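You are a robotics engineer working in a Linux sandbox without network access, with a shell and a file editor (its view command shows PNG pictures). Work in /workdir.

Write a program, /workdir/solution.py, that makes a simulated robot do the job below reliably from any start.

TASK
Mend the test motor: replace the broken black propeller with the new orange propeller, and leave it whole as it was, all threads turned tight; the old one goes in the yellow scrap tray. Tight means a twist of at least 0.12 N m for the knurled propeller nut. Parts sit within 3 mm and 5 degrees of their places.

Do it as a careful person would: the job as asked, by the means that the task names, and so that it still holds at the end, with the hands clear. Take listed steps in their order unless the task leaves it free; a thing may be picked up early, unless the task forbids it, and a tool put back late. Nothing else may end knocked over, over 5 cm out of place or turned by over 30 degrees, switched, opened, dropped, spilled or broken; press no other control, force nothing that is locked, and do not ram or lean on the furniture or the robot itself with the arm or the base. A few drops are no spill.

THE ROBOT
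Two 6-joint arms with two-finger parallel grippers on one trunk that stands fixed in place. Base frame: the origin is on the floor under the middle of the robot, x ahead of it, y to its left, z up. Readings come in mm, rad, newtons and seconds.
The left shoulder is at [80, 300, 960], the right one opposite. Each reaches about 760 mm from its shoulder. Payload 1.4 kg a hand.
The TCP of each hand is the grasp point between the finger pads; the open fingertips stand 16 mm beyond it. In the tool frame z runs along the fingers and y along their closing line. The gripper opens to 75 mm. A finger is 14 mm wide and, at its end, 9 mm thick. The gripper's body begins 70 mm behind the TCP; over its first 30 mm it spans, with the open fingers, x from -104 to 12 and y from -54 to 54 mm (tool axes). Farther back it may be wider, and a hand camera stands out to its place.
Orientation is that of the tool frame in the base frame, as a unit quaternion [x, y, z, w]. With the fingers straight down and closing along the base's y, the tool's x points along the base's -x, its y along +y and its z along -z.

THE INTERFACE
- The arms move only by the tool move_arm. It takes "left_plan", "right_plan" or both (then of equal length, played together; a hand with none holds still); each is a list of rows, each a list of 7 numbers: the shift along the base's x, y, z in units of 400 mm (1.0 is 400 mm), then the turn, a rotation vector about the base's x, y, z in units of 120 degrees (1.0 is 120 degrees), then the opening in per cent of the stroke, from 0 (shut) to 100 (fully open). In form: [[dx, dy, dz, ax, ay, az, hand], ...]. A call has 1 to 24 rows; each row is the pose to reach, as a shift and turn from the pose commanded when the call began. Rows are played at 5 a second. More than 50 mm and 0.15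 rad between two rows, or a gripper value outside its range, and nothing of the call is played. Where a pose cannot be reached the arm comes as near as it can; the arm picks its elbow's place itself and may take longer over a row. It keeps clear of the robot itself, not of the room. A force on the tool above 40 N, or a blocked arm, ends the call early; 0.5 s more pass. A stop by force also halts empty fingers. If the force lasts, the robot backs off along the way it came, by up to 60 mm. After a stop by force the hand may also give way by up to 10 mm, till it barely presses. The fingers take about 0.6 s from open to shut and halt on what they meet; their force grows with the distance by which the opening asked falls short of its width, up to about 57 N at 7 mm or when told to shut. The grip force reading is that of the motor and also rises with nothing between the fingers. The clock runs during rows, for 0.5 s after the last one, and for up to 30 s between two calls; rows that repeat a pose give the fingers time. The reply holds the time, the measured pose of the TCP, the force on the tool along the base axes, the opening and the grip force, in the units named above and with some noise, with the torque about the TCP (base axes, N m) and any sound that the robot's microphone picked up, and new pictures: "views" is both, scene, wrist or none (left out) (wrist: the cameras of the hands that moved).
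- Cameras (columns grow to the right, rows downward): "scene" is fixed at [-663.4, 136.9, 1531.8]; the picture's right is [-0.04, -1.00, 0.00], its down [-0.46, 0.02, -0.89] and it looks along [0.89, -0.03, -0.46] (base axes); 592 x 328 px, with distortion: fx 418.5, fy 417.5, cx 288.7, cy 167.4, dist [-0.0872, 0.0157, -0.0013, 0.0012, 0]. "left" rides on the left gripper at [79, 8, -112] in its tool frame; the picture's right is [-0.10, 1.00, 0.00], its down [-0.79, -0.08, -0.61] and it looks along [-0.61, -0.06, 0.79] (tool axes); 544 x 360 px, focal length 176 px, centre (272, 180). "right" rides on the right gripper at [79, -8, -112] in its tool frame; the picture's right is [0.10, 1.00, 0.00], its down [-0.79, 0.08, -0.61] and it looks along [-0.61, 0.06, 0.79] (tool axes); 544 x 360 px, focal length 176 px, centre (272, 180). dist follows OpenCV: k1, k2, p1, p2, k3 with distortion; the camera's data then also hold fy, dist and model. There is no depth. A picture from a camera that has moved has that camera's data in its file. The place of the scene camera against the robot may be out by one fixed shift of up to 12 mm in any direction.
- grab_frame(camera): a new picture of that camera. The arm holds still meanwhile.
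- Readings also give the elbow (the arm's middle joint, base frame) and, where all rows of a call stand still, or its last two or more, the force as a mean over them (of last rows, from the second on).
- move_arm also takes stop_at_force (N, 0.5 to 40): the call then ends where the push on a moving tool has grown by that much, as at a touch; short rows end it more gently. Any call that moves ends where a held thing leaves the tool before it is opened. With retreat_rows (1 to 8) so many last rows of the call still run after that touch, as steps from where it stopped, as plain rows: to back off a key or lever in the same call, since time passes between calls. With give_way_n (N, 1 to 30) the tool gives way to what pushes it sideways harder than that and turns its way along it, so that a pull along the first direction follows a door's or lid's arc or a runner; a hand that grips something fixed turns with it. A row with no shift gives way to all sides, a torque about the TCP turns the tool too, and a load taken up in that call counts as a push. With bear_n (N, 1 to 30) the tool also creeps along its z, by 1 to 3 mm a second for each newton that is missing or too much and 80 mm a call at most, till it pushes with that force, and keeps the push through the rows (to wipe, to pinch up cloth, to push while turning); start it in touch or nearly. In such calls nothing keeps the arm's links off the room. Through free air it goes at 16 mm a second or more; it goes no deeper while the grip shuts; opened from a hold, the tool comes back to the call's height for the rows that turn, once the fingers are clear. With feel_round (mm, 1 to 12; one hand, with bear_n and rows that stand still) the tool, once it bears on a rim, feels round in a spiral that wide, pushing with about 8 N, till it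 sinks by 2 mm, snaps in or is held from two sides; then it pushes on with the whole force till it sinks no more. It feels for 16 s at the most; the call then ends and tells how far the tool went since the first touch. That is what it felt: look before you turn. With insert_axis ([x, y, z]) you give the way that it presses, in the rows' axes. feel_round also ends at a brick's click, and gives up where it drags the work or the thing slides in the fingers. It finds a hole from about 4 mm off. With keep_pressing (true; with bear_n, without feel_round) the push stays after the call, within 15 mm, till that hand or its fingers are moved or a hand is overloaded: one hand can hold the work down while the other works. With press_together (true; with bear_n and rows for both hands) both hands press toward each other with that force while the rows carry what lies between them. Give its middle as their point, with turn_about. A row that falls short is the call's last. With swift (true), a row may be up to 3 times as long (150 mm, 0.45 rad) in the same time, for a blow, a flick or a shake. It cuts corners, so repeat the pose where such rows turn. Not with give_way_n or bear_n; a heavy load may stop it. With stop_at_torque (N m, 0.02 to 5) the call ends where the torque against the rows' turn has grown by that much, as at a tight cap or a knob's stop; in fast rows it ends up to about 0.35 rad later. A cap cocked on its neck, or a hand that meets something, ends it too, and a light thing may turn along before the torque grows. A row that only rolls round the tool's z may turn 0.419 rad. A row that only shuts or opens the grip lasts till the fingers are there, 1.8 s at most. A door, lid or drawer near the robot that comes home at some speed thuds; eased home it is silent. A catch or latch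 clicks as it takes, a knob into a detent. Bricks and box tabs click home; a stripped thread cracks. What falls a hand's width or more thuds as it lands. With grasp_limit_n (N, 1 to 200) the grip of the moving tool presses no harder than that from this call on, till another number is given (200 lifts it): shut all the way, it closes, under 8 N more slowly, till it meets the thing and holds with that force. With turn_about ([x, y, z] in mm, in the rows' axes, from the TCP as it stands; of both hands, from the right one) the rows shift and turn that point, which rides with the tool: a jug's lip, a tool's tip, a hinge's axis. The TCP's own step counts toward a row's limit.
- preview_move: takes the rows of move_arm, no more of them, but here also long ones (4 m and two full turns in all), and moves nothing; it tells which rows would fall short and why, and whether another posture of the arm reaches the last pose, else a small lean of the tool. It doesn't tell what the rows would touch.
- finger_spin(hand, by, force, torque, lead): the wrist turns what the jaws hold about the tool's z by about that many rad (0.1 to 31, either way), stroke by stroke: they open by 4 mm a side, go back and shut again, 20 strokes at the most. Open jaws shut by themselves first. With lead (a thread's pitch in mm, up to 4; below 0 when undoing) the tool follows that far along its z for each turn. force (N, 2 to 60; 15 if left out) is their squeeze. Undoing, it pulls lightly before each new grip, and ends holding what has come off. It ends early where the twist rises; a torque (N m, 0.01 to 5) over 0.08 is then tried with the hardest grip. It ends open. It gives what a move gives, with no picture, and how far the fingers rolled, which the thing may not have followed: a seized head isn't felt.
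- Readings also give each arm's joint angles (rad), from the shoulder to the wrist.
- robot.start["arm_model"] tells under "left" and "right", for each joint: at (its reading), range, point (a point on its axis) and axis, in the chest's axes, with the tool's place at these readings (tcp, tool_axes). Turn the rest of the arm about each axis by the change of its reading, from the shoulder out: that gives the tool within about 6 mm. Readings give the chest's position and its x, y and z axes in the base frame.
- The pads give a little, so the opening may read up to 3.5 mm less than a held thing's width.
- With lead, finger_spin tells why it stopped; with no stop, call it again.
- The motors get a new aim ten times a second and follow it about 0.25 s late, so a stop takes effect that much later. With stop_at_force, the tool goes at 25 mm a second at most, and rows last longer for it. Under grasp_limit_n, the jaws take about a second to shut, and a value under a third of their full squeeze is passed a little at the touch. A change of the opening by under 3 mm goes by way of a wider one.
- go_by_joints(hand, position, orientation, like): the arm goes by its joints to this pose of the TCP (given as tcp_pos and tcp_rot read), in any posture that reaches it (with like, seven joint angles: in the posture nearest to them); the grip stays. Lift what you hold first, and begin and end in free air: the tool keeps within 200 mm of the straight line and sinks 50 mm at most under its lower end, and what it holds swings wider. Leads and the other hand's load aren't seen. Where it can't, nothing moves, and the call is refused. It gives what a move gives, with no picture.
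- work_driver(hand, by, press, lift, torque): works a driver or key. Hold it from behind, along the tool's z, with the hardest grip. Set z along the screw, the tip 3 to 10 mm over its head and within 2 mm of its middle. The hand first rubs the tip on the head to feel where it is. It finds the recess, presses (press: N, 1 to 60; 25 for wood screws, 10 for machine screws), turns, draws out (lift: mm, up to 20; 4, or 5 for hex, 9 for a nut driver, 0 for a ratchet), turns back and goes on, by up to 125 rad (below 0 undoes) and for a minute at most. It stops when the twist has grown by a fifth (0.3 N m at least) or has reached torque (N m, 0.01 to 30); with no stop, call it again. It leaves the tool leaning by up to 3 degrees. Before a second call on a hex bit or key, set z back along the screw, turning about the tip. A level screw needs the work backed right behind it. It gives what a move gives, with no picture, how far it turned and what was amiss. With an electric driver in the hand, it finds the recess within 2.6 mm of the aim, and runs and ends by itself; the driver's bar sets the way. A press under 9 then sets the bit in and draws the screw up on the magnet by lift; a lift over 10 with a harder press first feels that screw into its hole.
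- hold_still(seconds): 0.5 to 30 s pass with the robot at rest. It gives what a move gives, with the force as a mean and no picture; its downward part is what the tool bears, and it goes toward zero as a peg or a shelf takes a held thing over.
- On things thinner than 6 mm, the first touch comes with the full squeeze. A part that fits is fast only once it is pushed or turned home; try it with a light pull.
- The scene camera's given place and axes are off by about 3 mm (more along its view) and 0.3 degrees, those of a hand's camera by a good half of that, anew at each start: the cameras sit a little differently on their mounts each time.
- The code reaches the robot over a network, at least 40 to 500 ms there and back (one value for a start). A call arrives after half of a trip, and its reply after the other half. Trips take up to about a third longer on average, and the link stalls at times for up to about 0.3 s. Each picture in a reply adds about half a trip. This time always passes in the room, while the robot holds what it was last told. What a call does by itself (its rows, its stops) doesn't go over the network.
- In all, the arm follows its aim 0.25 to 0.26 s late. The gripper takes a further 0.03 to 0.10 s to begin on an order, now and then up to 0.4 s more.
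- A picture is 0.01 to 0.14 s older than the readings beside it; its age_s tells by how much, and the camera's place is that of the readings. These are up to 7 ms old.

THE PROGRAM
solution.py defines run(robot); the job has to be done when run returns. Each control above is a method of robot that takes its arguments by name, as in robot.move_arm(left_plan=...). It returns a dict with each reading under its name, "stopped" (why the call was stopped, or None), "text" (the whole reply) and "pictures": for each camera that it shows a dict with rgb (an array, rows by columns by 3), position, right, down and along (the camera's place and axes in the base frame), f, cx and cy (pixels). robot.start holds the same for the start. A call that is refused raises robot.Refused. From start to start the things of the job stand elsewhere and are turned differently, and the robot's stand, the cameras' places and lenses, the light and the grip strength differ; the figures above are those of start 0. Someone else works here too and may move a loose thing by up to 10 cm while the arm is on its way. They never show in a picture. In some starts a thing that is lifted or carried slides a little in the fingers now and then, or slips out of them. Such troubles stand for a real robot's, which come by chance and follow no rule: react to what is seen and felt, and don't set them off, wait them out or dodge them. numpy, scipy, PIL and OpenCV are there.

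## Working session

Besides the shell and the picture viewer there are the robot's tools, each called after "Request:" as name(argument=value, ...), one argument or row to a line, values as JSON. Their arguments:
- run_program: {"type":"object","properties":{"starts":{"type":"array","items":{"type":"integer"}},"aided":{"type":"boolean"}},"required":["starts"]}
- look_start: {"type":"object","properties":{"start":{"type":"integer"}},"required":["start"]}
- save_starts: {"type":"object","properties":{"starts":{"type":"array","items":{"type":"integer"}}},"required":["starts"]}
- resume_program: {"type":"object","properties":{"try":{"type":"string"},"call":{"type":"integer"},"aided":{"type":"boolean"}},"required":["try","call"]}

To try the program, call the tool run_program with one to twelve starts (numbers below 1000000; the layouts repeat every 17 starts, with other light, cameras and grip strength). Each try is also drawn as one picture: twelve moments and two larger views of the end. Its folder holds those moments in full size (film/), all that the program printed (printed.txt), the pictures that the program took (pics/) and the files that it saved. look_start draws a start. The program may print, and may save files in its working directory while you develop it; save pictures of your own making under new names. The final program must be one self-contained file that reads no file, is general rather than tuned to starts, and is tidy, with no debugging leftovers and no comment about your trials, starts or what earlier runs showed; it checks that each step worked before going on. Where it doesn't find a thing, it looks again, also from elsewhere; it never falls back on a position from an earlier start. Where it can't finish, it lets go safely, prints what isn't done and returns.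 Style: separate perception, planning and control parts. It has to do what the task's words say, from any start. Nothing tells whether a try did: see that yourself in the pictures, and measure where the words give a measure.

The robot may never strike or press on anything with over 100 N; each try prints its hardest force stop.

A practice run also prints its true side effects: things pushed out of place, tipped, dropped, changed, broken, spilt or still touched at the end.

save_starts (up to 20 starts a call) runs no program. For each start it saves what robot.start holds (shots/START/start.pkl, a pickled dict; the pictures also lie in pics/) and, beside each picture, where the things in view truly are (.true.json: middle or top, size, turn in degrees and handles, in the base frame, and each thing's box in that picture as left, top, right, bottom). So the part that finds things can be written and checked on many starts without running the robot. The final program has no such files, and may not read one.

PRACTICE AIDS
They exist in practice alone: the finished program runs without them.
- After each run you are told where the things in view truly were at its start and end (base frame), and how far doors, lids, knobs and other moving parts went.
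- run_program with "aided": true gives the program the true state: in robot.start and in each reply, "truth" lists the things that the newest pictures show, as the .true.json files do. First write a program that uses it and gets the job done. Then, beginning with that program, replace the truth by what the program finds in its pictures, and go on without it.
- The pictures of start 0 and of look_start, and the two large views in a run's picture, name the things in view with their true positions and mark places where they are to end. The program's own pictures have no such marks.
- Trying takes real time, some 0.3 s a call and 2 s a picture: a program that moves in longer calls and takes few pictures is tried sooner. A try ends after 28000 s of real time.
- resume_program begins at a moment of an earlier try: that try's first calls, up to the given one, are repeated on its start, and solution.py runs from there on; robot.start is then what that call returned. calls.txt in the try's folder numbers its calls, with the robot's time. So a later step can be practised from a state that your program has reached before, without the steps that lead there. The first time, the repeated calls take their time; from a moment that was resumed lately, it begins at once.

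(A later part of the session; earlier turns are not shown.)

Request:
run_program(
  starts=[4],
  aided=true,
)

```text
start 4: the program ran to its end; ended at 17 s after 11 calls; force stops 0; side effects: none; picture: runs/003_start4/film.png
truly, at the start (base frame, mm): orange propeller middle [536.0, -23.0, 771.0], turned -103.0 degrees; red nose cone middle [400.0, 40.0, 871.0], turned -90.0 degrees; broken black propeller middle [400.0, 50.0, 843.0], turned -90.0 degrees; scrap tray top [450.0, 250.0, 744.0], turned -90.0 degrees; plywood deck middle [375.0, -370.0, 781.0], turned -90.0 degrees; yellow scrap tray middle [450.0, 250.0, 755.0], turned -90.0 degrees; green servo middle [505.0, -300.0, 763.0], turned -88.0 degrees; yellow servo middle [505.0, -240.0, 763.0], turned -93.0 degrees; red servo middle [505.0, -360.0, 763.0], turned -86.0 degrees; white servo horn middle [590.0, -300.0, 757.0], turned -90.0 degrees; white servo horn middle [590.0, -245.0, 757.0], turned -90.0 degrees; white servo horn middle [590.0, -355.0, 757.0], turned -90.0 degrees; horn holder middle [590.0, -300.0, 748.0], turned -90.0 degrees; black clamp strap middle [545.0, -460.0, 747.0], turned -87.0 degrees; grey receiver middle [410.0, -545.0, 752.0], turned -94.0 degrees; blue radio battery middle [340.0, -545.0, 752.0], turned -85.0 degrees
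truly, at the end (base frame, mm): orange propeller middle [536.0, -23.0, 771.0], turned -103.0 degrees; red nose cone middle [400.0, 40.0, 871.0], turned -90.0 degrees; broken black propeller middle [400.0, 50.0, 843.0], turned -90.0 degrees; scrap tray top [450.0, 250.0, 744.0], turned -90.0 degrees; plywood deck middle [375.0, -370.0, 781.0], turned -90.0 degrees; green servo middle [505.0, -300.0, 763.0], turned -88.0 degrees; yellow servo middle [505.0, -240.0, 763.0], turned -93.0 degrees; red servo middle [505.0, -360.0, 763.0], turned -86.0 degrees; white servo horn middle [590.0, -300.0, 757.0], turned -90.0 degrees; white servo horn middle [590.0, -245.0, 757.0], turned -90.0 degrees; white servo horn middle [590.0, -355.0, 757.0], turned -90.0 degrees; horn holder middle [590.0, -300.0, 748.0], turned -90.0 degrees; black clamp strap middle [545.0, -460.0, 747.0], turned -87.0 degrees; grey receiver middle [410.0, -545.0, 752.0], turned -94.0 degrees; propeller holder middle [536.0, -23.0, 759.0], turned -103.0 degrees; blue radio battery middle [340.0, -545.0, 752.0], turned -85.0 degrees
yaw': -90.0}, {'name': 'plywood deck', 'centre': [375.0, -370.0, 781.0], 'size': [224.0, 130.0, 82.0], 'yaw': -90.0, 'tilt': 0, 'foot_top_z': [740.0, 822.0]}, {'name': 'green servo', 'centre': [505.0, -300.0, 763.0], 'size': [20.0, 54.0, 46.0], 'yaw': -88.0, 'tilt': 0, 'foot_top_z': [740.0, 786.0]}, {'name': 'yellow servo', 'centre': [505.0, -240.0, 763.0], 'size': [20.0, 54.0, 46.0], 'yaw': -93.0, 'tilt': 0, 'foot_top_z': [740.0, 786.0]}, {'name': 'red servo', 'centre': [505.0, -360.0, 763.0], 'size': [20.0, 54.0, 46.0], 'yaw': -86.0, 'tilt': 0, 'foot_top_z': [740.0, 786.0]}, {'name': 'white servo horn', 'centre': [590.0, -300.0, 757.0], 'size': [36.0, 12.0, 10.0], 'yaw':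 -90.0, 'tilt': 0, 'foot_top_z': [752.0, 761.0]}, {'name': 'white servo horn', 'centre': [590.0, -245.0, 757.0], 'size': [36.0, 12.0, 10.0], 'yaw': -90.0, 'tilt': 0, 'foot_top_z': [752.0, 761.0]}, {'name': 'white servo horn', 'centre': [590.0, -355.0, 757.0], 'size': [36.0, 12.0, 10.0], 'yaw': -90.0, 'tilt': 0, 'foot_top_z': [752.0, 761.0]}, {'name': 'horn holder', 'centre': [590.0, -300.0, 748.0], 'size': [170.0, 36.0, 17.0], 'yaw': -90.0, 'tilt': 0, 'foot_top_z': [740.0, 757.0]}, {'name': 'propeller leaflet', 'centre': [730.0, 91.0, 873.0], 'size': [420.0, 193.0, 265.0], 'yaw': -88.0, 'tilt': 0, 'foot_top_z': [740.0, 1005.0]}, {'name': 'black clamp strap', 'centre': [545.0, -460.0, 747.0], 'size': [16.0, 116.0, 14.0], 'yaw': -87.0, 'tilt': 0, 'foot_top_z': [740.0, 754.0]}, {'name': 'propeller holder', 'centre': [536.0, -23.0, 759.0], 'size': [80.0, 50.0, 39.0], 'yaw': -103.0, 'tilt': 0, 'foot_top_z': [740.0, 779.0]}, {'name': 'yellow scrap tray', 'centre': [450.0, 250.0, 755.0], 'size': [100.0, 250.0, 30.0], 'yaw': -90.0, 'tilt': 0, 'foot_top_z': [740.0, 770.0]}]
go [560 190 930] -> [564.5 185.8 924.7] [0.4 0.4 0.5] None [4.2, -0.1, 0.1] 4.6
go [560  30 930] -> [562.   32.1 938.9] [-0.7 -1.3 -0.2] None [-5.2, 3.9, -2.1] 6.3
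go [400  40 960] -> [416.8  41.8 945.9] [ 0.7 -3.1 -0.1] None [-2.5, 2.2, -1.0] 8.4
go [400  40 915] -> [398.   40.8 916.9] [ 0.2  0.  -0.2] None [-1.4, 0.2, -0.6] 9.9
go [340  40 915] -> [340.9  37.7 918.7] [-0.5 -0.3  0.2] None [3.5, -1.9, 0.6] 11.0
go [340  40 860] -> [339.2  38.9 858.3] [-0.3  0.7 -0.3] None [2.9, -1.8, -0.4] 12.9
go [340  40 830] -> [340.6  37.4 835.7] [-1.1 -0.4  0.2] None [1.2, -0.8, 0.7] 14.4
go [330  40 930] -> [326.4  43.  928.3] [ 0.5 -0.9 -0.9] None [-2.3, 1.3, -1.0] 16.7
dict_keys(['stopped', 'text', 'taken', 'truth', 'pictures']) taken
```

```bash
cd /workdir; ls -R runs/003_start4; cut -c1-900 runs/003_start4/printed.txt | head -24; cat runs/003_start4/calls.txt | cut -c1-200; cat runs/003_start4/pics/002_left.json
```

```text
runs/003_start4:
calls.txt
film
film.png
pics
printed.txt
solution.py

runs/003_start4/film:
00_0s.png
01_0s.png
02_6s.png
03_6s.png
04_6s.png
05_8s.png
06_8s.png
07_15s.png
08_15s.png
09_15s.png
10_17s.png
11_17s.png

runs/003_start4/pics:
000_left.json
000_left.png
000_right.json
000_right.png
000_scene.json
000_scene.png
002_left.json
002_left.png
003_left.json
003_left.png
004_left.json
004_left.png
006_left.json
006_left.png
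006_scene.json
006_scene.png
007_left.json
007_left.png
008_left.json
008_left.png
009_left.json
009_left.png
010_left.json
010_left.png
013_left.json
013_left.png
go [400 300 980] -> [397.1 299.4 972.9] [ 0.5  1.  -0.6] None [0.8, 0.0, -1.3] 1.2
go [520 110 960] -> [518.5 114.  967.5] [-0.7 -0.5  0.2] None [-5.0, 3.2, -2.3] 3.3
t: 3.3
left_tcp_pos: [518.5, 114.0, 967.5]
left_tcp_rot: [-0.003, 0.975, -0.006, 0.221]
left_contact_force: [-5.0, 3.2, -2.3]
left_moment: [0.03, 0.04, -0.05]
left_opening: 75.1
left_grip_force: 0.3
left_joint angles: [0.407, 0.677, 0.0, 0.979, 1.068, 1.733, 0.379]
left_elbow: [230.0, 228.1, 1164.9]
right_tcp_pos: [397.0, -299.6, 884.7]
right_tcp_rot: [-0.006, 1.0, -0.004, 0.002]
right_contact_force: [0.4, -0.8, 0.3]
right_moment: [-0.02, 0.03, 0.0]
right_opening: 75.0
right_grip_force: 0.2
right_joint angles: [0.005, 0.463, 0.0, 1.634, 1.042, 1.578, -0.007]
right_elbow: [197.9, -297.3, 1198.0]
left joints allow a turn about the tool's z of: [2.443, -1.571]
chest position: [0.1, -0.0, 960.0]
chest axes: [[1.0, 0.0, 0.0], [0.0, 1.0, 0.0], [0.0, 0.0, 1.0]]
head pan, tilt: [-0.089, 1.025]
1 1.2 s move_arm
2 3.3 s move_arm
3 4.6 s move_arm
4 6.3 s move_arm
5 8.4 s move_arm
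6 9.9 s move_arm
7 11.0 s move_arm
8 12.9 s move_arm
9 14.4 s move_arm
10 16.7 s move_arm
11 16.9 s grab_frame
{"position": [398.7, 122.2, 1035.9], "right": [0.0841, 0.996, 0.0296], "down": [0.4478, -0.0643, 0.8918], "along": [0.8902, -0.0618, -0.4514], "f": 175.6, "cx": 272.0, "cy": 180.0, "age_s": 0.05}
```

```bash
cd /workdir; cat > dev/mont.py <<'E'
import sys,cv2,numpy as np
# usage: mont.py out cols scale rot [crop x0,y0,x1,y1 | -] files...
out,cols,sc,rot,crop=sys.argv[1],int(sys.argv[2]),float(sys.argv[3]),int(sys.argv[4]),sys.argv[5]
ims=[]
for f in sys.argv[6:]:
    i=cv2.imread(f)
    if crop!='-':
        x0,y0,x1,y1=map(int,crop.split(',')); i=i[y0:y1,x0:x1]
    if rot: i=i[::-1,::-1]
    i=cv2.resize(np.ascontiguousarray(i),None,fx=sc,fy=sc,interpolation=cv2.INTER_CUBIC if sc>=1 else cv2.INTER_AREA)
    p=f.split('/'); lab=p[-1][:-4]
    if len(p)>2 and p[-3][:3].isdigit(): lab=p[-3][:3]+'/'+lab
    cv2.putText(i,lab,(3,14),0,0.5,(0,0,0),3);cv2.putText(i,lab,(3,14),0,0.5,(0,255,255),1)
    ims.append(i)
H=max(i.shape[0] for i in ims);W=max(i.shape[1] for i in ims)
ims=[cv2.copyMakeBorder(i,0,H-i.shape[0],0,W-i.shape[1],0) for i in ims]
while len(ims)%cols: ims.append(ims[0]*0)
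cv2.imwrite(out,np.vstack([np.hstack(ims[r:r+cols]) for r in range(0,len(ims),cols)]))
E
P=runs/003_start4/pics; python3 dev/mont.py dev/m.png 2 1.7 1 - $P/002_left.png $P/003_left.png $P/004_left.png $P/006_left.png;python3 dev/mont.py dev/m2.png 2 1.7 1 - $P/007_left.png $P/008_left.png $P/009_left.png $P/010_left.png
```

```text
(no output)
```

View /workdir/dev/m.png

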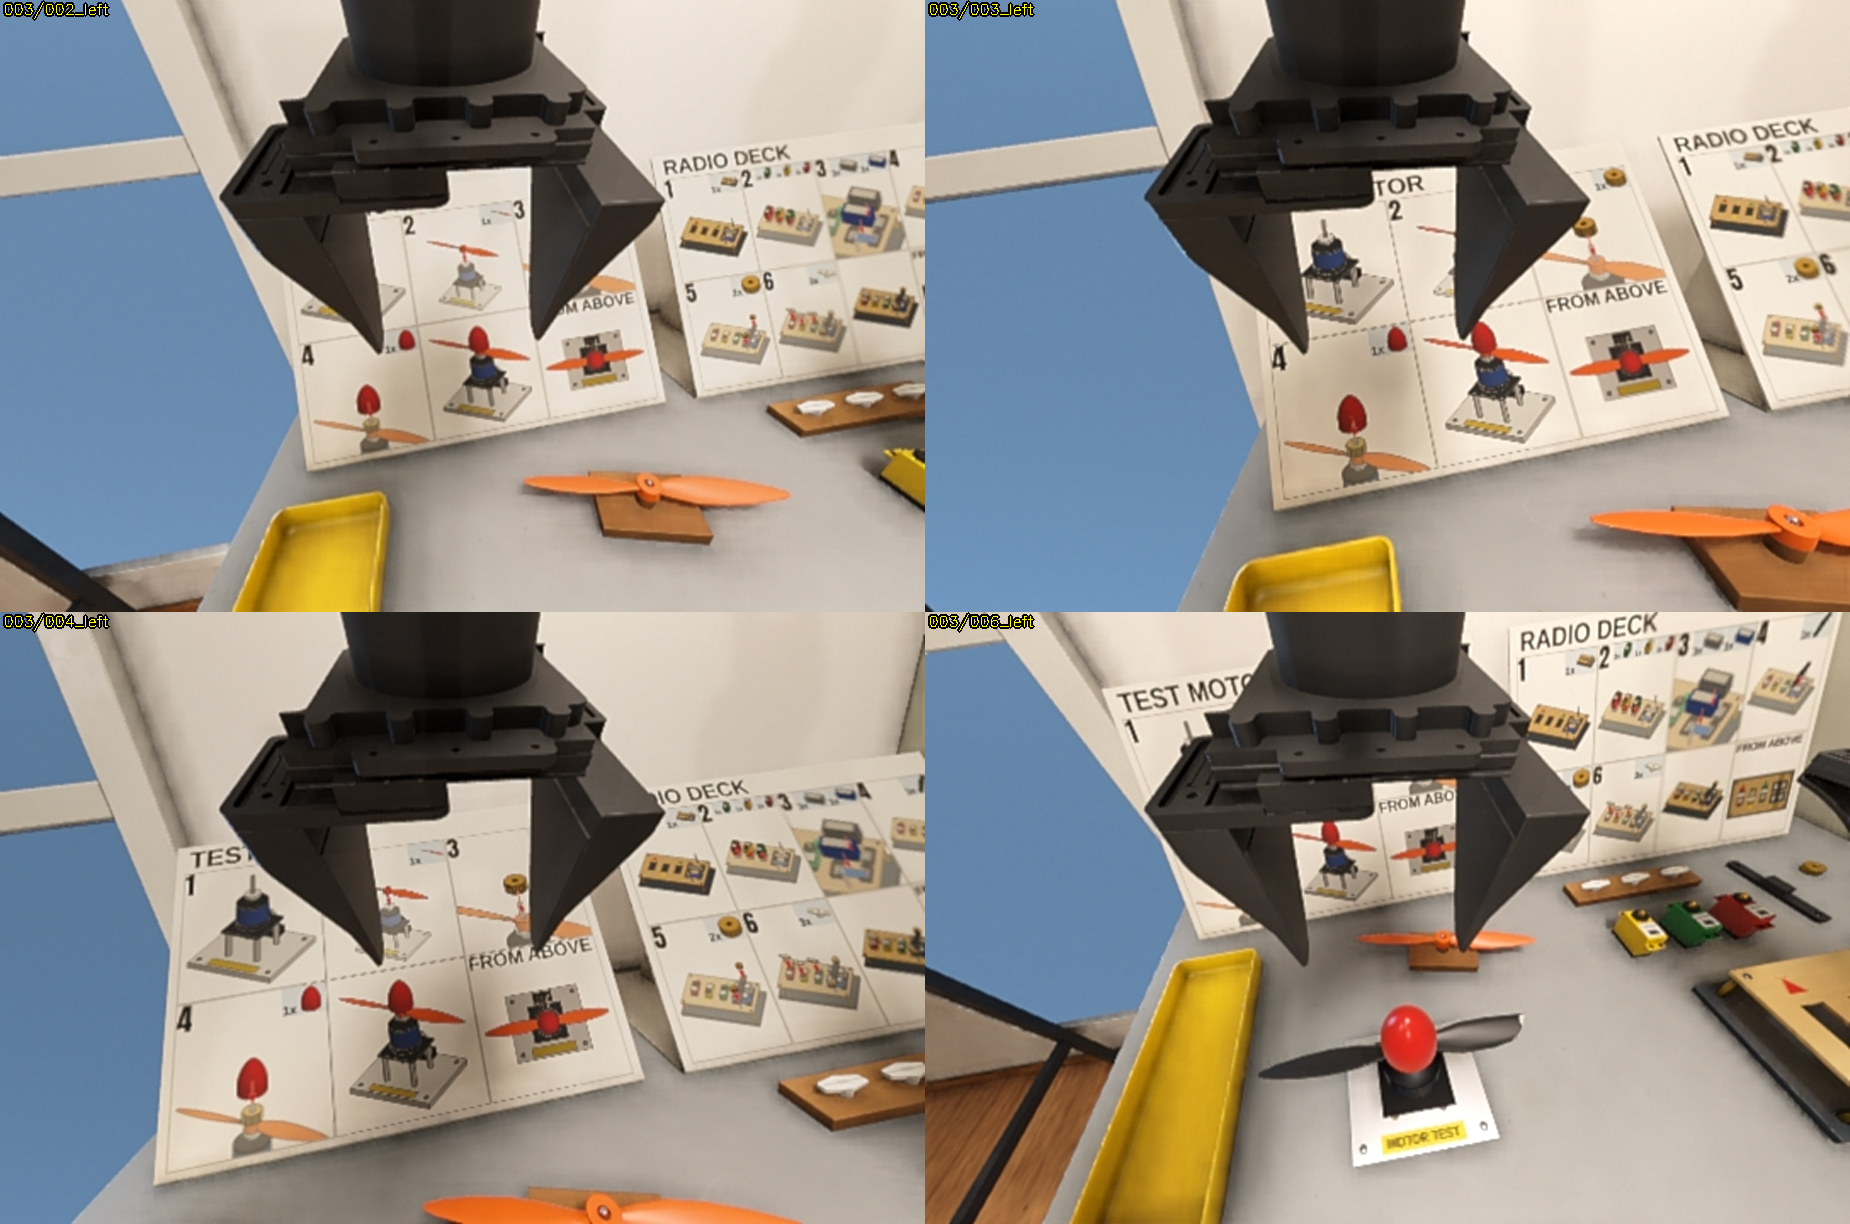

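View /workdir/dev/m2.png

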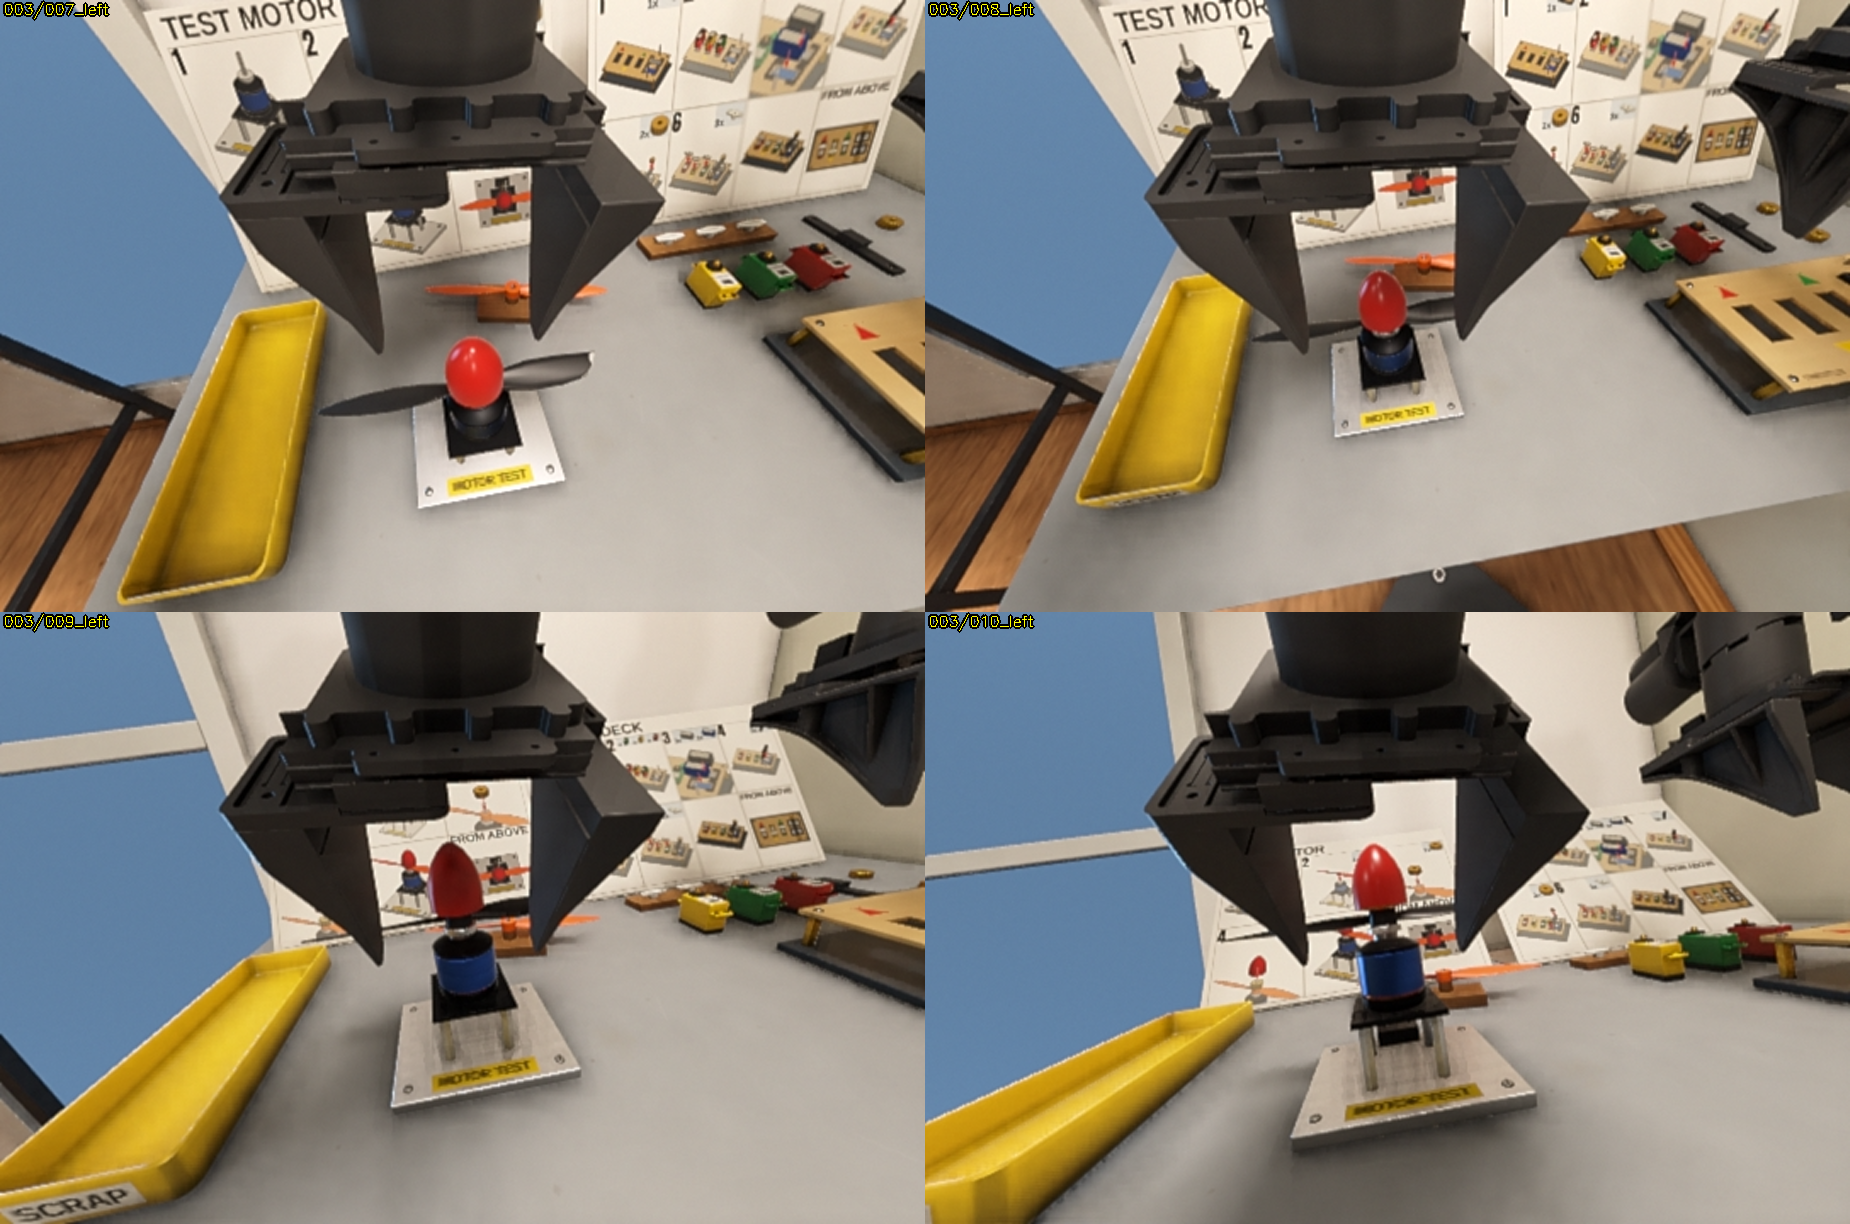

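```bash
cd /workdir; P=runs/003_start4/pics; python3 dev/mont.py dev/m.png 1 4.5 1 160,10,460,230 $P/004_left.png; python3 dev/mont.py dev/m2.png 2 6 1 205,70,335,230 $P/009_left.png $P/010_left.png
```

```text
(no output)
```

View /workdir/dev/m.png

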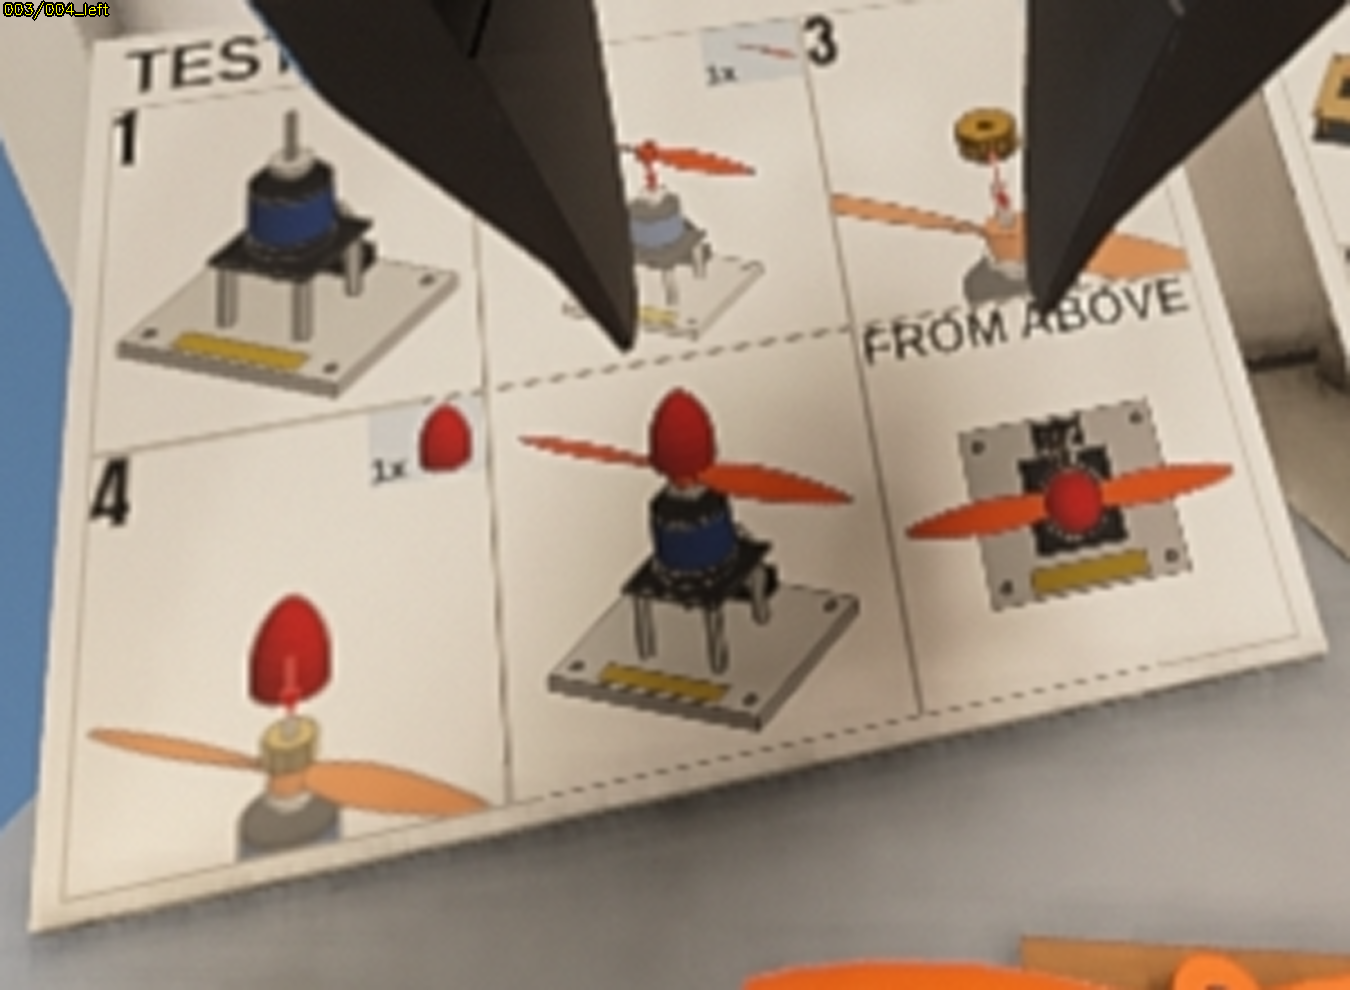

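View /workdir/dev/m2.png

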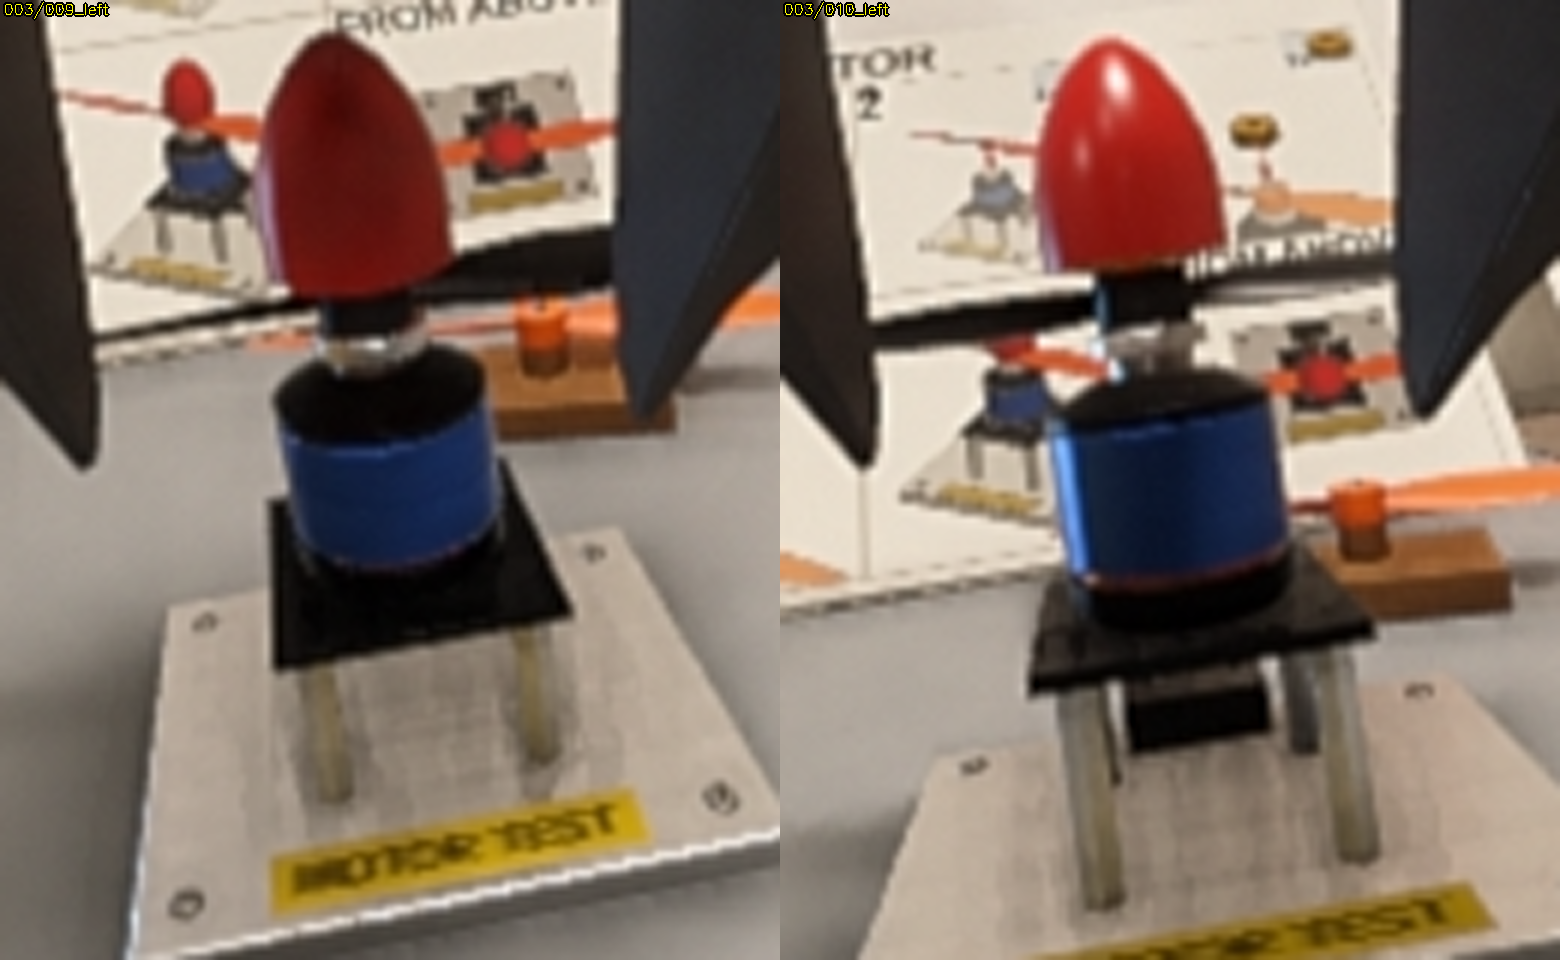

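```bash
cd /workdir; cat > dev/lib.py <<'E'
import numpy as np, pickle, os
from scipy.spatial.transform import Rotation as Rot
DOWN=Rot.from_quat([0,1,0,0])
def rx(d): return Rot.from_euler('x',d,degrees=True)
def ry(d): return Rot.from_euler('y',d,degrees=True)
def rz(d): return Rot.from_euler('z',d,degrees=True)
class Log:
    """wraps the robot, pickles every reply"""
    def __init__(s,r): s.r=r; s.start=r.start; s.Refused=r.Refused; s.f=open('log.pkl','wb'); s.n=0; s.put('start',{},r.start)
    def put(s,name,kw,rep):
        pickle.dump((name,kw,rep),s.f); s.f.flush()
    def __getattr__(s,name):
        def f(**kw):
            rep=getattr(s.r,name)(**kw); s.n+=1; s.put(name,kw,rep); return rep
        return f
def load(d):
    out=[]
    with open(d+'/log.pkl','rb') as f:
        while True:
            try: out.append(pickle.load(f))
            except EOFError: return out
class Arm:
    def __init__(s,robot,side):
        s.r=robot;s.side=side;s.last=robot.start;s.open=min(100,s.last[side+'_opening']/0.75)
        s.cp=s.p.copy(); s.cR=s.R
    @property
    def p(s): return np.array(s.last[s.side+'_tcp_pos'])
    @property
    def R(s): return Rot.from_quat(s.last[s.side+'_tcp_rot'])
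    def show(s,tag=''):
        L=s.last;k=s.side
        print(tag,'t',L['t'],'p',s.p,'err',(s.p-s.cp).round(1),np.degrees((s.R*s.cR.inv()).as_rotvec()).round(1),'F',L[k+'_contact_force'],'M',L[k+'_moment'],'op',L[k+'_opening'],L[k+'_grip_force'],L['stopped'])
    def extra(s):
        skip=('t:','left_','right_','chest','head','left joints','right joints','truth')
        return ' | '.join(l[:400] for l in s.last['text'].split('\n') if not l.startswith(skip))
    def play(s,poses,views=None,**k):
        rows=[list((np.array(p)-s.cp)/400)+list((R*s.cR.inv()).as_rotvec()/(2*np.pi/3))+[s.open] for p,R in poses]
        kw={s.side+'_plan':[[float(x) for x in r] for r in rows]}
        if views: kw['views']=views
        s.last=s.r.move_arm(**kw,**k)
        s.cp=np.array(poses[-1][0],float); s.cR=poses[-1][1]
        return s.last
    def go(s,p,R=None,views=None,step=35,hold=0,tag='go',**k):
        R=s.cR if R is None else R
        d=np.array(p,float)-s.cp; w=(R*s.cR.inv()).as_rotvec()
        n=int(max(np.linalg.norm(d)/step,np.linalg.norm(w)/0.12))+1
        poses=[(s.cp+d*(i+1)/n,Rot.from_rotvec(w*(i+1)/n)*s.cR) for i in range(n)]
        poses+=[poses[-1]]*hold
        while len(poses)>24:
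            s.play(poses[:24],**k); poses=poses[24:]
        s.play(poses,views,**k); s.show(tag)
        e=s.extra()
        if e: print('    ',e)
        return s.last
E
cat > solution.py <<'E'
import sys; sys.path.insert(0,'/workdir/dev')
from lib import *
def run(robot):
    robot=Log(robot)
    T={t['name']:t for t in robot.start['truth']}
    c=np.array(T['red nose cone']['centre']); c[2]=0
    rng=np.random.default_rng(1)
    for side,sg in(('left',1),('right',-1)):
        a=Arm(robot,side); home=a.cp.copy()
        a.go(home+[0,0,80],DOWN)
        a.go(c+[0,0,960],DOWN,'wrist',hold=1)
        for i in range(22):
            yaw=rng.uniform(-75,75)-sg*30
            R=rz(yaw)*ry(rng.uniform(-25,8))*rx(rng.uniform(-10,10))*DOWN
            p=c+[rng.uniform(-40,40),rng.uniform(-40,40),rng.uniform(925,975)]
            if i%4==3: p=c+[0,0,925]; R=rz(yaw)*DOWN
            a.go(p,R,'wrist',hold=1)
        a.go(c+[0,0,960],DOWN)
        a.go(home+[-50,sg*50,80],DOWN)
E
```

```text
(no output)
```

Request:
run_program(
  starts=[4,8],
  aided=true,
)

```text
start 4: the program ran to its end; ended at 125 s after 52 calls; force stops 0; side effects: none; picture: runs/004_start4/film.png
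truly, at the start (base frame, mm): orange propeller middle [536.0, -23.0, 771.0], turned -103.0 degrees; red nose cone middle [400.0, 40.0, 871.0], turned -90.0 degrees; broken black propeller middle [400.0, 50.0, 843.0], turned -90.0 degrees; scrap tray top [450.0, 250.0, 744.0], turned -90.0 degrees; plywood deck middle [375.0, -370.0, 781.0], turned -90.0 degrees; yellow scrap tray middle [450.0, 250.0, 755.0], turned -90.0 degrees; green servo middle [505.0, -300.0, 763.0], turned -88.0 degrees; yellow servo middle [505.0, -240.0, 763.0], turned -93.0 degrees; red servo middle [505.0, -360.0, 763.0], turned -86.0 degrees; white servo horn middle [590.0, -300.0, 757.0], turned -90.0 degrees; white servo horn middle [590.0, -245.0, 757.0], turned -90.0 degrees; white servo horn middle [590.0, -355.0, 757.0], turned -90.0 degrees; horn holder middle [590.0, -300.0, 748.0], turned -90.0 degrees; black clamp strap middle [545.0, -460.0, 747.0], turned -87.0 degrees; grey receiver middle [410.0, -545.0, 752.0], turned -94.0 degrees; blue radio battery middle [340.0, -545.0, 752.0], turned -85.0 degrees
truly, at the end (base frame, mm): orange propeller middle [536.0, -23.0, 771.0], turned -103.0 degrees; red nose cone middle [400.0, 40.0, 871.0], turned -90.0 degrees; broken black propeller middle [400.0, 50.0, 843.0], turned -90.0 degrees; scrap tray top [450.0, 250.0, 744.0], turned -90.0 degrees; plywood deck middle [375.0, -370.0, 781.0], turned -90.0 degrees; blue radio battery middle [340.0, -545.0, 752.0], turned -85.0 degrees; grey receiver middle [410.0, -545.0, 752.0], turned -94.0 degrees; red servo middle [505.0, -360.0, 763.0], turned -86.0 degrees; green servo middle [505.0, -300.0, 763.0], turned -88.0 degrees; black clamp strap middle [545.0, -460.0, 747.0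], turned -87.0 degrees; yellow scrap tray middle [450.0, 250.0, 755.0], turned -90.0 degrees; yellow servo middle [505.0, -240.0, 763.0], turned -93.0 degrees; white servo horn middle [590.0, -355.0, 757.0], turned -90.0 degrees; white servo horn middle [590.0, -300.0, 757.0], turned -90.0 degrees; horn holder middle [590.0, -300.0, 748.0], turned -90.0 degrees; white servo horn middle [590.0, -245.0, 757.0], turned -90.0 degrees
0.7 -53.8] F [1.5, 1.1, 0.5] M [0.0, -0.02, 0.04] op 75.0 0.0 None
     right hand out of reach, approached as far as the arm can: row 18 (row 18: joint 6 at its end (1 is at the shoulder); short by 1.0 mm and 0.07 rad)
go t 110.0 p [392.  -60.8 932.9] err [-13.6 -73.5 -39.7] [ 15.1  14.9 -48.5] F [2.0, 2.1, 0.5] M [0.01, 0.01, 0.03] op 75.0 0.1 None
     right hand out of reach, approached as far as the arm can: row 1 (row 1: joint 6 at its end (1 is at the shoulder); short by 7.0 mm and 0.105 rad)
go t 111.7 p [384.1 -36.3 889.7] err [-15.9 -76.3 -35.3] [ -5.3  20.9 -48.5] F [-3.1, -1.0, -1.0] M [-0.03, -0.06, -0.05] op 75.0 0.1 None
go t 113.3 p [389.  -41.3 921.7] err [-14.  -77.4 -51.2] [ 12.   12.7 -48.1] F [3.0, 1.0, 0.0] M [0.01, -0.01, 0.01] op 75.0 0.0 None
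     right hand out of reach, approached as far as the arm can: row 4 (row 4: joint 4, 6 at its end (1 is at the shoulder); short by 9.0 mm and 0.105 rad)
go t 114.3 p [387.9 -41.4 921.5] err [ -39.7 -116.5   -4.6] [ 22.4   9.3 176.8] F [0.3, 0.5, -0.8] M [0.01, 0.01, -0.03] op 75.0 0.1 None
     right hand out of reach, approached as far as the arm can: row 1 (row 1: joint 4 at its end (1 is at the shoulder); short by 3.0 mm and 0.052 rad)
go t 115.2 p [387.3 -43.3 918.7] err [-20.7 -64.1 -19.5] [  6.9   8.6 -58.6] F [3.8, 2.0, 0.4] M [-0.03, 0.06, 0.05] op 75.0 0.0 None
     right hand out of reach, approached as far as the arm can: row 1 (row 1: joint 4, 6 at its end (1 is at the shoulder); short by 1.0 mm and 0.052 rad)
go t 116.6 p [382.2 -34.8 919. ] err [-17.8 -74.8  -6. ] [ -9.8  10.6 -73.1] F [3.0, 1.6, 0.9] M [-0.03, 0.03, 0.0] op 75.0 0.0 None
     right hand out of reach, approached as far as the arm can: row 3 (row 3: joint 4 at its end (1 is at the shoulder); short by 5.0 mm and 0.105 rad)
go t 118.3 p [373.4 -74.8 916.5] err [-17.5 -76.4 -12.6] [ -7.7   0.  -74.6] F [0.6, 0.6, -0.4] M [-0.02, -0.01, -0.05] op 75.0 0.0 None
go t 120.3 p [412.6 -50.5 913.3] err [-18.2 -75.8 -12.8] [  5.2   8.6 -73. ] F [2.3, 2.2, 0.9] M [-0.02, 0.02, 0.06] op 75.0 0.0 None
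go t 121.6 p [392.9 -43.9 939.6] err [ -7.1 -83.9 -20.4] [ -7.6   6.8 -78.4] F [-3.3, -2.1, -0.1] M [-0.02, -0.04, -0.05] op 75.0 0.2 None
     right hand out of reach, approached as far as the arm can: row 3 (row 3: joint 4 at its end (1 is at the shoulder); short by 18.0 mm and 0.105 rad)
go t 124.7 p [ 340.5 -427.9  943.7] err [ -6.5 -78.1 -21. ] [ -7.3   6.9 -77.9] F [-2.0, 0.8, -0.8] M [0.04, -0.07, -0.04] op 75.0 0.0 None

start 8: the program ran to its end; ended at 129 s after 52 calls; force stops 0; side effects: none; picture: runs/004_start8/film.png
truly, at the start (base frame, mm): orange propeller middle [501.0, -16.0, 771.0], turned -102.0 degrees; red nose cone middle [400.0, -60.0, 871.0], turned -90.0 degrees; broken black propeller middle [400.0, -50.0, 843.0], turned -90.0 degrees; scrap tray top [450.0, 150.0, 744.0], turned -90.0 degrees; yellow servo middle [505.0, -340.0, 763.0], turned -93.0 degrees; green servo middle [505.0, -400.0, 763.0], turned -88.0 degrees; plywood deck middle [375.0, -470.0, 781.0], turned -90.0 degrees; yellow scrap tray middle [450.0, 150.0, 755.0], turned -90.0 degrees; red servo middle [505.0, -460.0, 763.0], turned -86.0 degrees; white servo horn middle [590.0, -345.0, 757.0], turned -90.0 degrees; horn holder middle [590.0, -400.0, 748.0], turned -90.0 degrees; black clamp strap middle [545.0, -560.0, 747.0], turned -87.0 degrees; propeller holder middle [501.0, -16.0, 759.0], turned -102.0 degrees; grey receiver middle [410.0, -645.0, 752.0], turned -94.0 degrees; blue radio battery middle [340.0, -645.0, 752.0], turned -85.0 degrees; radio deck leaflet middle [734.0, -470.0, 873.0], turned -90.0 degrees
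truly, at the end (base frame, mm): orange propeller middle [501.0, -16.0, 771.0], turned -102.0 degrees; red nose cone middle [400.0, -60.0, 871.0], turned -90.0 degrees; broken black propeller middle [400.0, -50.0, 843.0], turned -90.0 degrees; scrap tray top [450.0, 150.0, 744.0], turned -90.0 degrees; plywood deck middle [375.0, -470.0, 781.0], turned -90.0 degrees; yellow servo middle [505.0, -340.0, 763.0], turned -93.0 degrees; green servo middle [505.0, -400.0, 763.0], turned -88.0 degrees; red servo middle [505.0, -460.0, 763.0], turned -86.0 degrees; white servo horn middle [590.0, -345.0, 757.0], turned -90.0 degrees; white servo horn middle [590.0, -400.0, 757.0], turned -90.0 degrees; horn holder middle [590.0, -400.0, 748.0], turned -90.0 degrees; white servo horn middle [590.0, -455.0, 757.0], turned -90.0 degrees; black clamp strap middle [545.0, -560.0, 747.0], turned -87.0 degrees; blue radio battery middle [340.0, -645.0, 752.0], turned -85.0 degrees; grey receiver middle [410.0, -645.0, 752.0], turned -94.0 degrees; propeller holder middle [501.0, -16.0, 759.0], turned -102.0 degrees
3 -54.8] F [0.5, 0.5, -0.7] M [-0.05, -0.06, 0.01] op 75.1 0.1 None
     right hand out of reach, approached as far as the arm can: row 18 (row 18: joint 6 at its end (1 is at the shoulder); short by 1.0 mm and 0.07 rad)
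go t 113.9 p [393.5 -68.5 931.4] err [-12.1  18.8 -41.2] [ 15.   15.4 -49.9] F [2.3, 1.7, 0.6] M [-0.01, -0.02, 0.02] op 75.1 0.0 None
     right hand out of reach, approached as far as the arm can: row 1 (row 1: joint 6 at its end (1 is at the shoulder); short by 7.0 mm and 0.105 rad)
go t 115.7 p [386.1 -45.2 888.6] err [-13.9  14.8 -36.4] [ -6.1  21.4 -49.6] F [-4.0, -2.3, -0.7] M [-0.03, 0.0, -0.02] op 75.1 0.1 None
go t 117.3 p [392.3 -47.5 919.8] err [-10.7  16.4 -53.1] [ 11.9  12.7 -49.1] F [2.8, 1.6, 0.8] M [0.01, -0.04, -0.01] op 75.1 0.1 None
     right hand out of reach, approached as far as the arm can: row 4 (row 4: joint 4, 6 at its end (1 is at the shoulder); short by 10.0 mm and 0.105 rad)
go t 118.3 p [390.7 -47.9 920.1] err [-36.9 -23.   -6. ] [ 22.7   9.1 176. ] F [3.0, 1.2, 0.9] M [-0.05, 0.02, -0.05] op 75.1 0.0 None
     right hand out of reach, approached as far as the arm can: row 1 (row 1: joint 4 at its end (1 is at the shoulder); short by 3.0 mm and 0.052 rad)
go t 119.4 p [389.9 -50.5 918.3] err [-18.1  28.7 -19.9] [  6.6   8.8 -59.6] F [2.6, 0.9, 1.1] M [-0.01, 0.02, 0.05] op 75.1 0.1 None
     right hand out of reach, approached as far as the arm can: row 1 (row 1: joint 4, 6 at its end (1 is at the shoulder); short by 1.0 mm and 0.052 rad)
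go t 120.8 p [383.6 -44.5 919.1] err [-16.4  15.5  -5.9] [-10.2  11.1 -74.3] F [-1.2, -0.5, 0.1] M [-0.01, -0.02, 0.0] op 75.1 0.0 None
     right hand out of reach, approached as far as the arm can: row 3 (row 3: joint 4 at its end (1 is at the shoulder); short by 5.0 mm and 0.105 rad)
go t 122.6 p [378.1 -80.3 914.5] err [-12.8  18.1 -14.6] [ -7.4   0.2 -76.2] F [1.6, 1.0, -0.4] M [0.03, 0.02, -0.02] op 75.1 0.1 None
go t 124.7 p [415.3 -58.8 913.2] err [-15.5  15.9 -12.9] [  5.4   9.1 -74.4] F [-2.0, -0.3, -0.4] M [0.0, -0.03, -0.04] op 75.1 0.2 None
go t 126.1 p [394.8 -52.5 939. ] err [ -5.2   7.5 -21. ] [ -7.7   7.5 -79.3] F [-1.4, -0.3, -0.4] M [0.01, -0.03, 0.04] op 75.1 0.1 None
     right hand out of reach, approached as far as the arm can: row 3 (row 3: joint 4 at its end (1 is at the shoulder); short by 17.0 mm and 0.105 rad)
go t 128.6 p [ 340.3 -340.6  939.8] err [ -5.8  12.3 -25.2] [ -8.1   8.7 -79.1] F [-1.2, 0.2, 0.0] M [0.02, 0.01, -0.05] op 75.1 0.0 None
```

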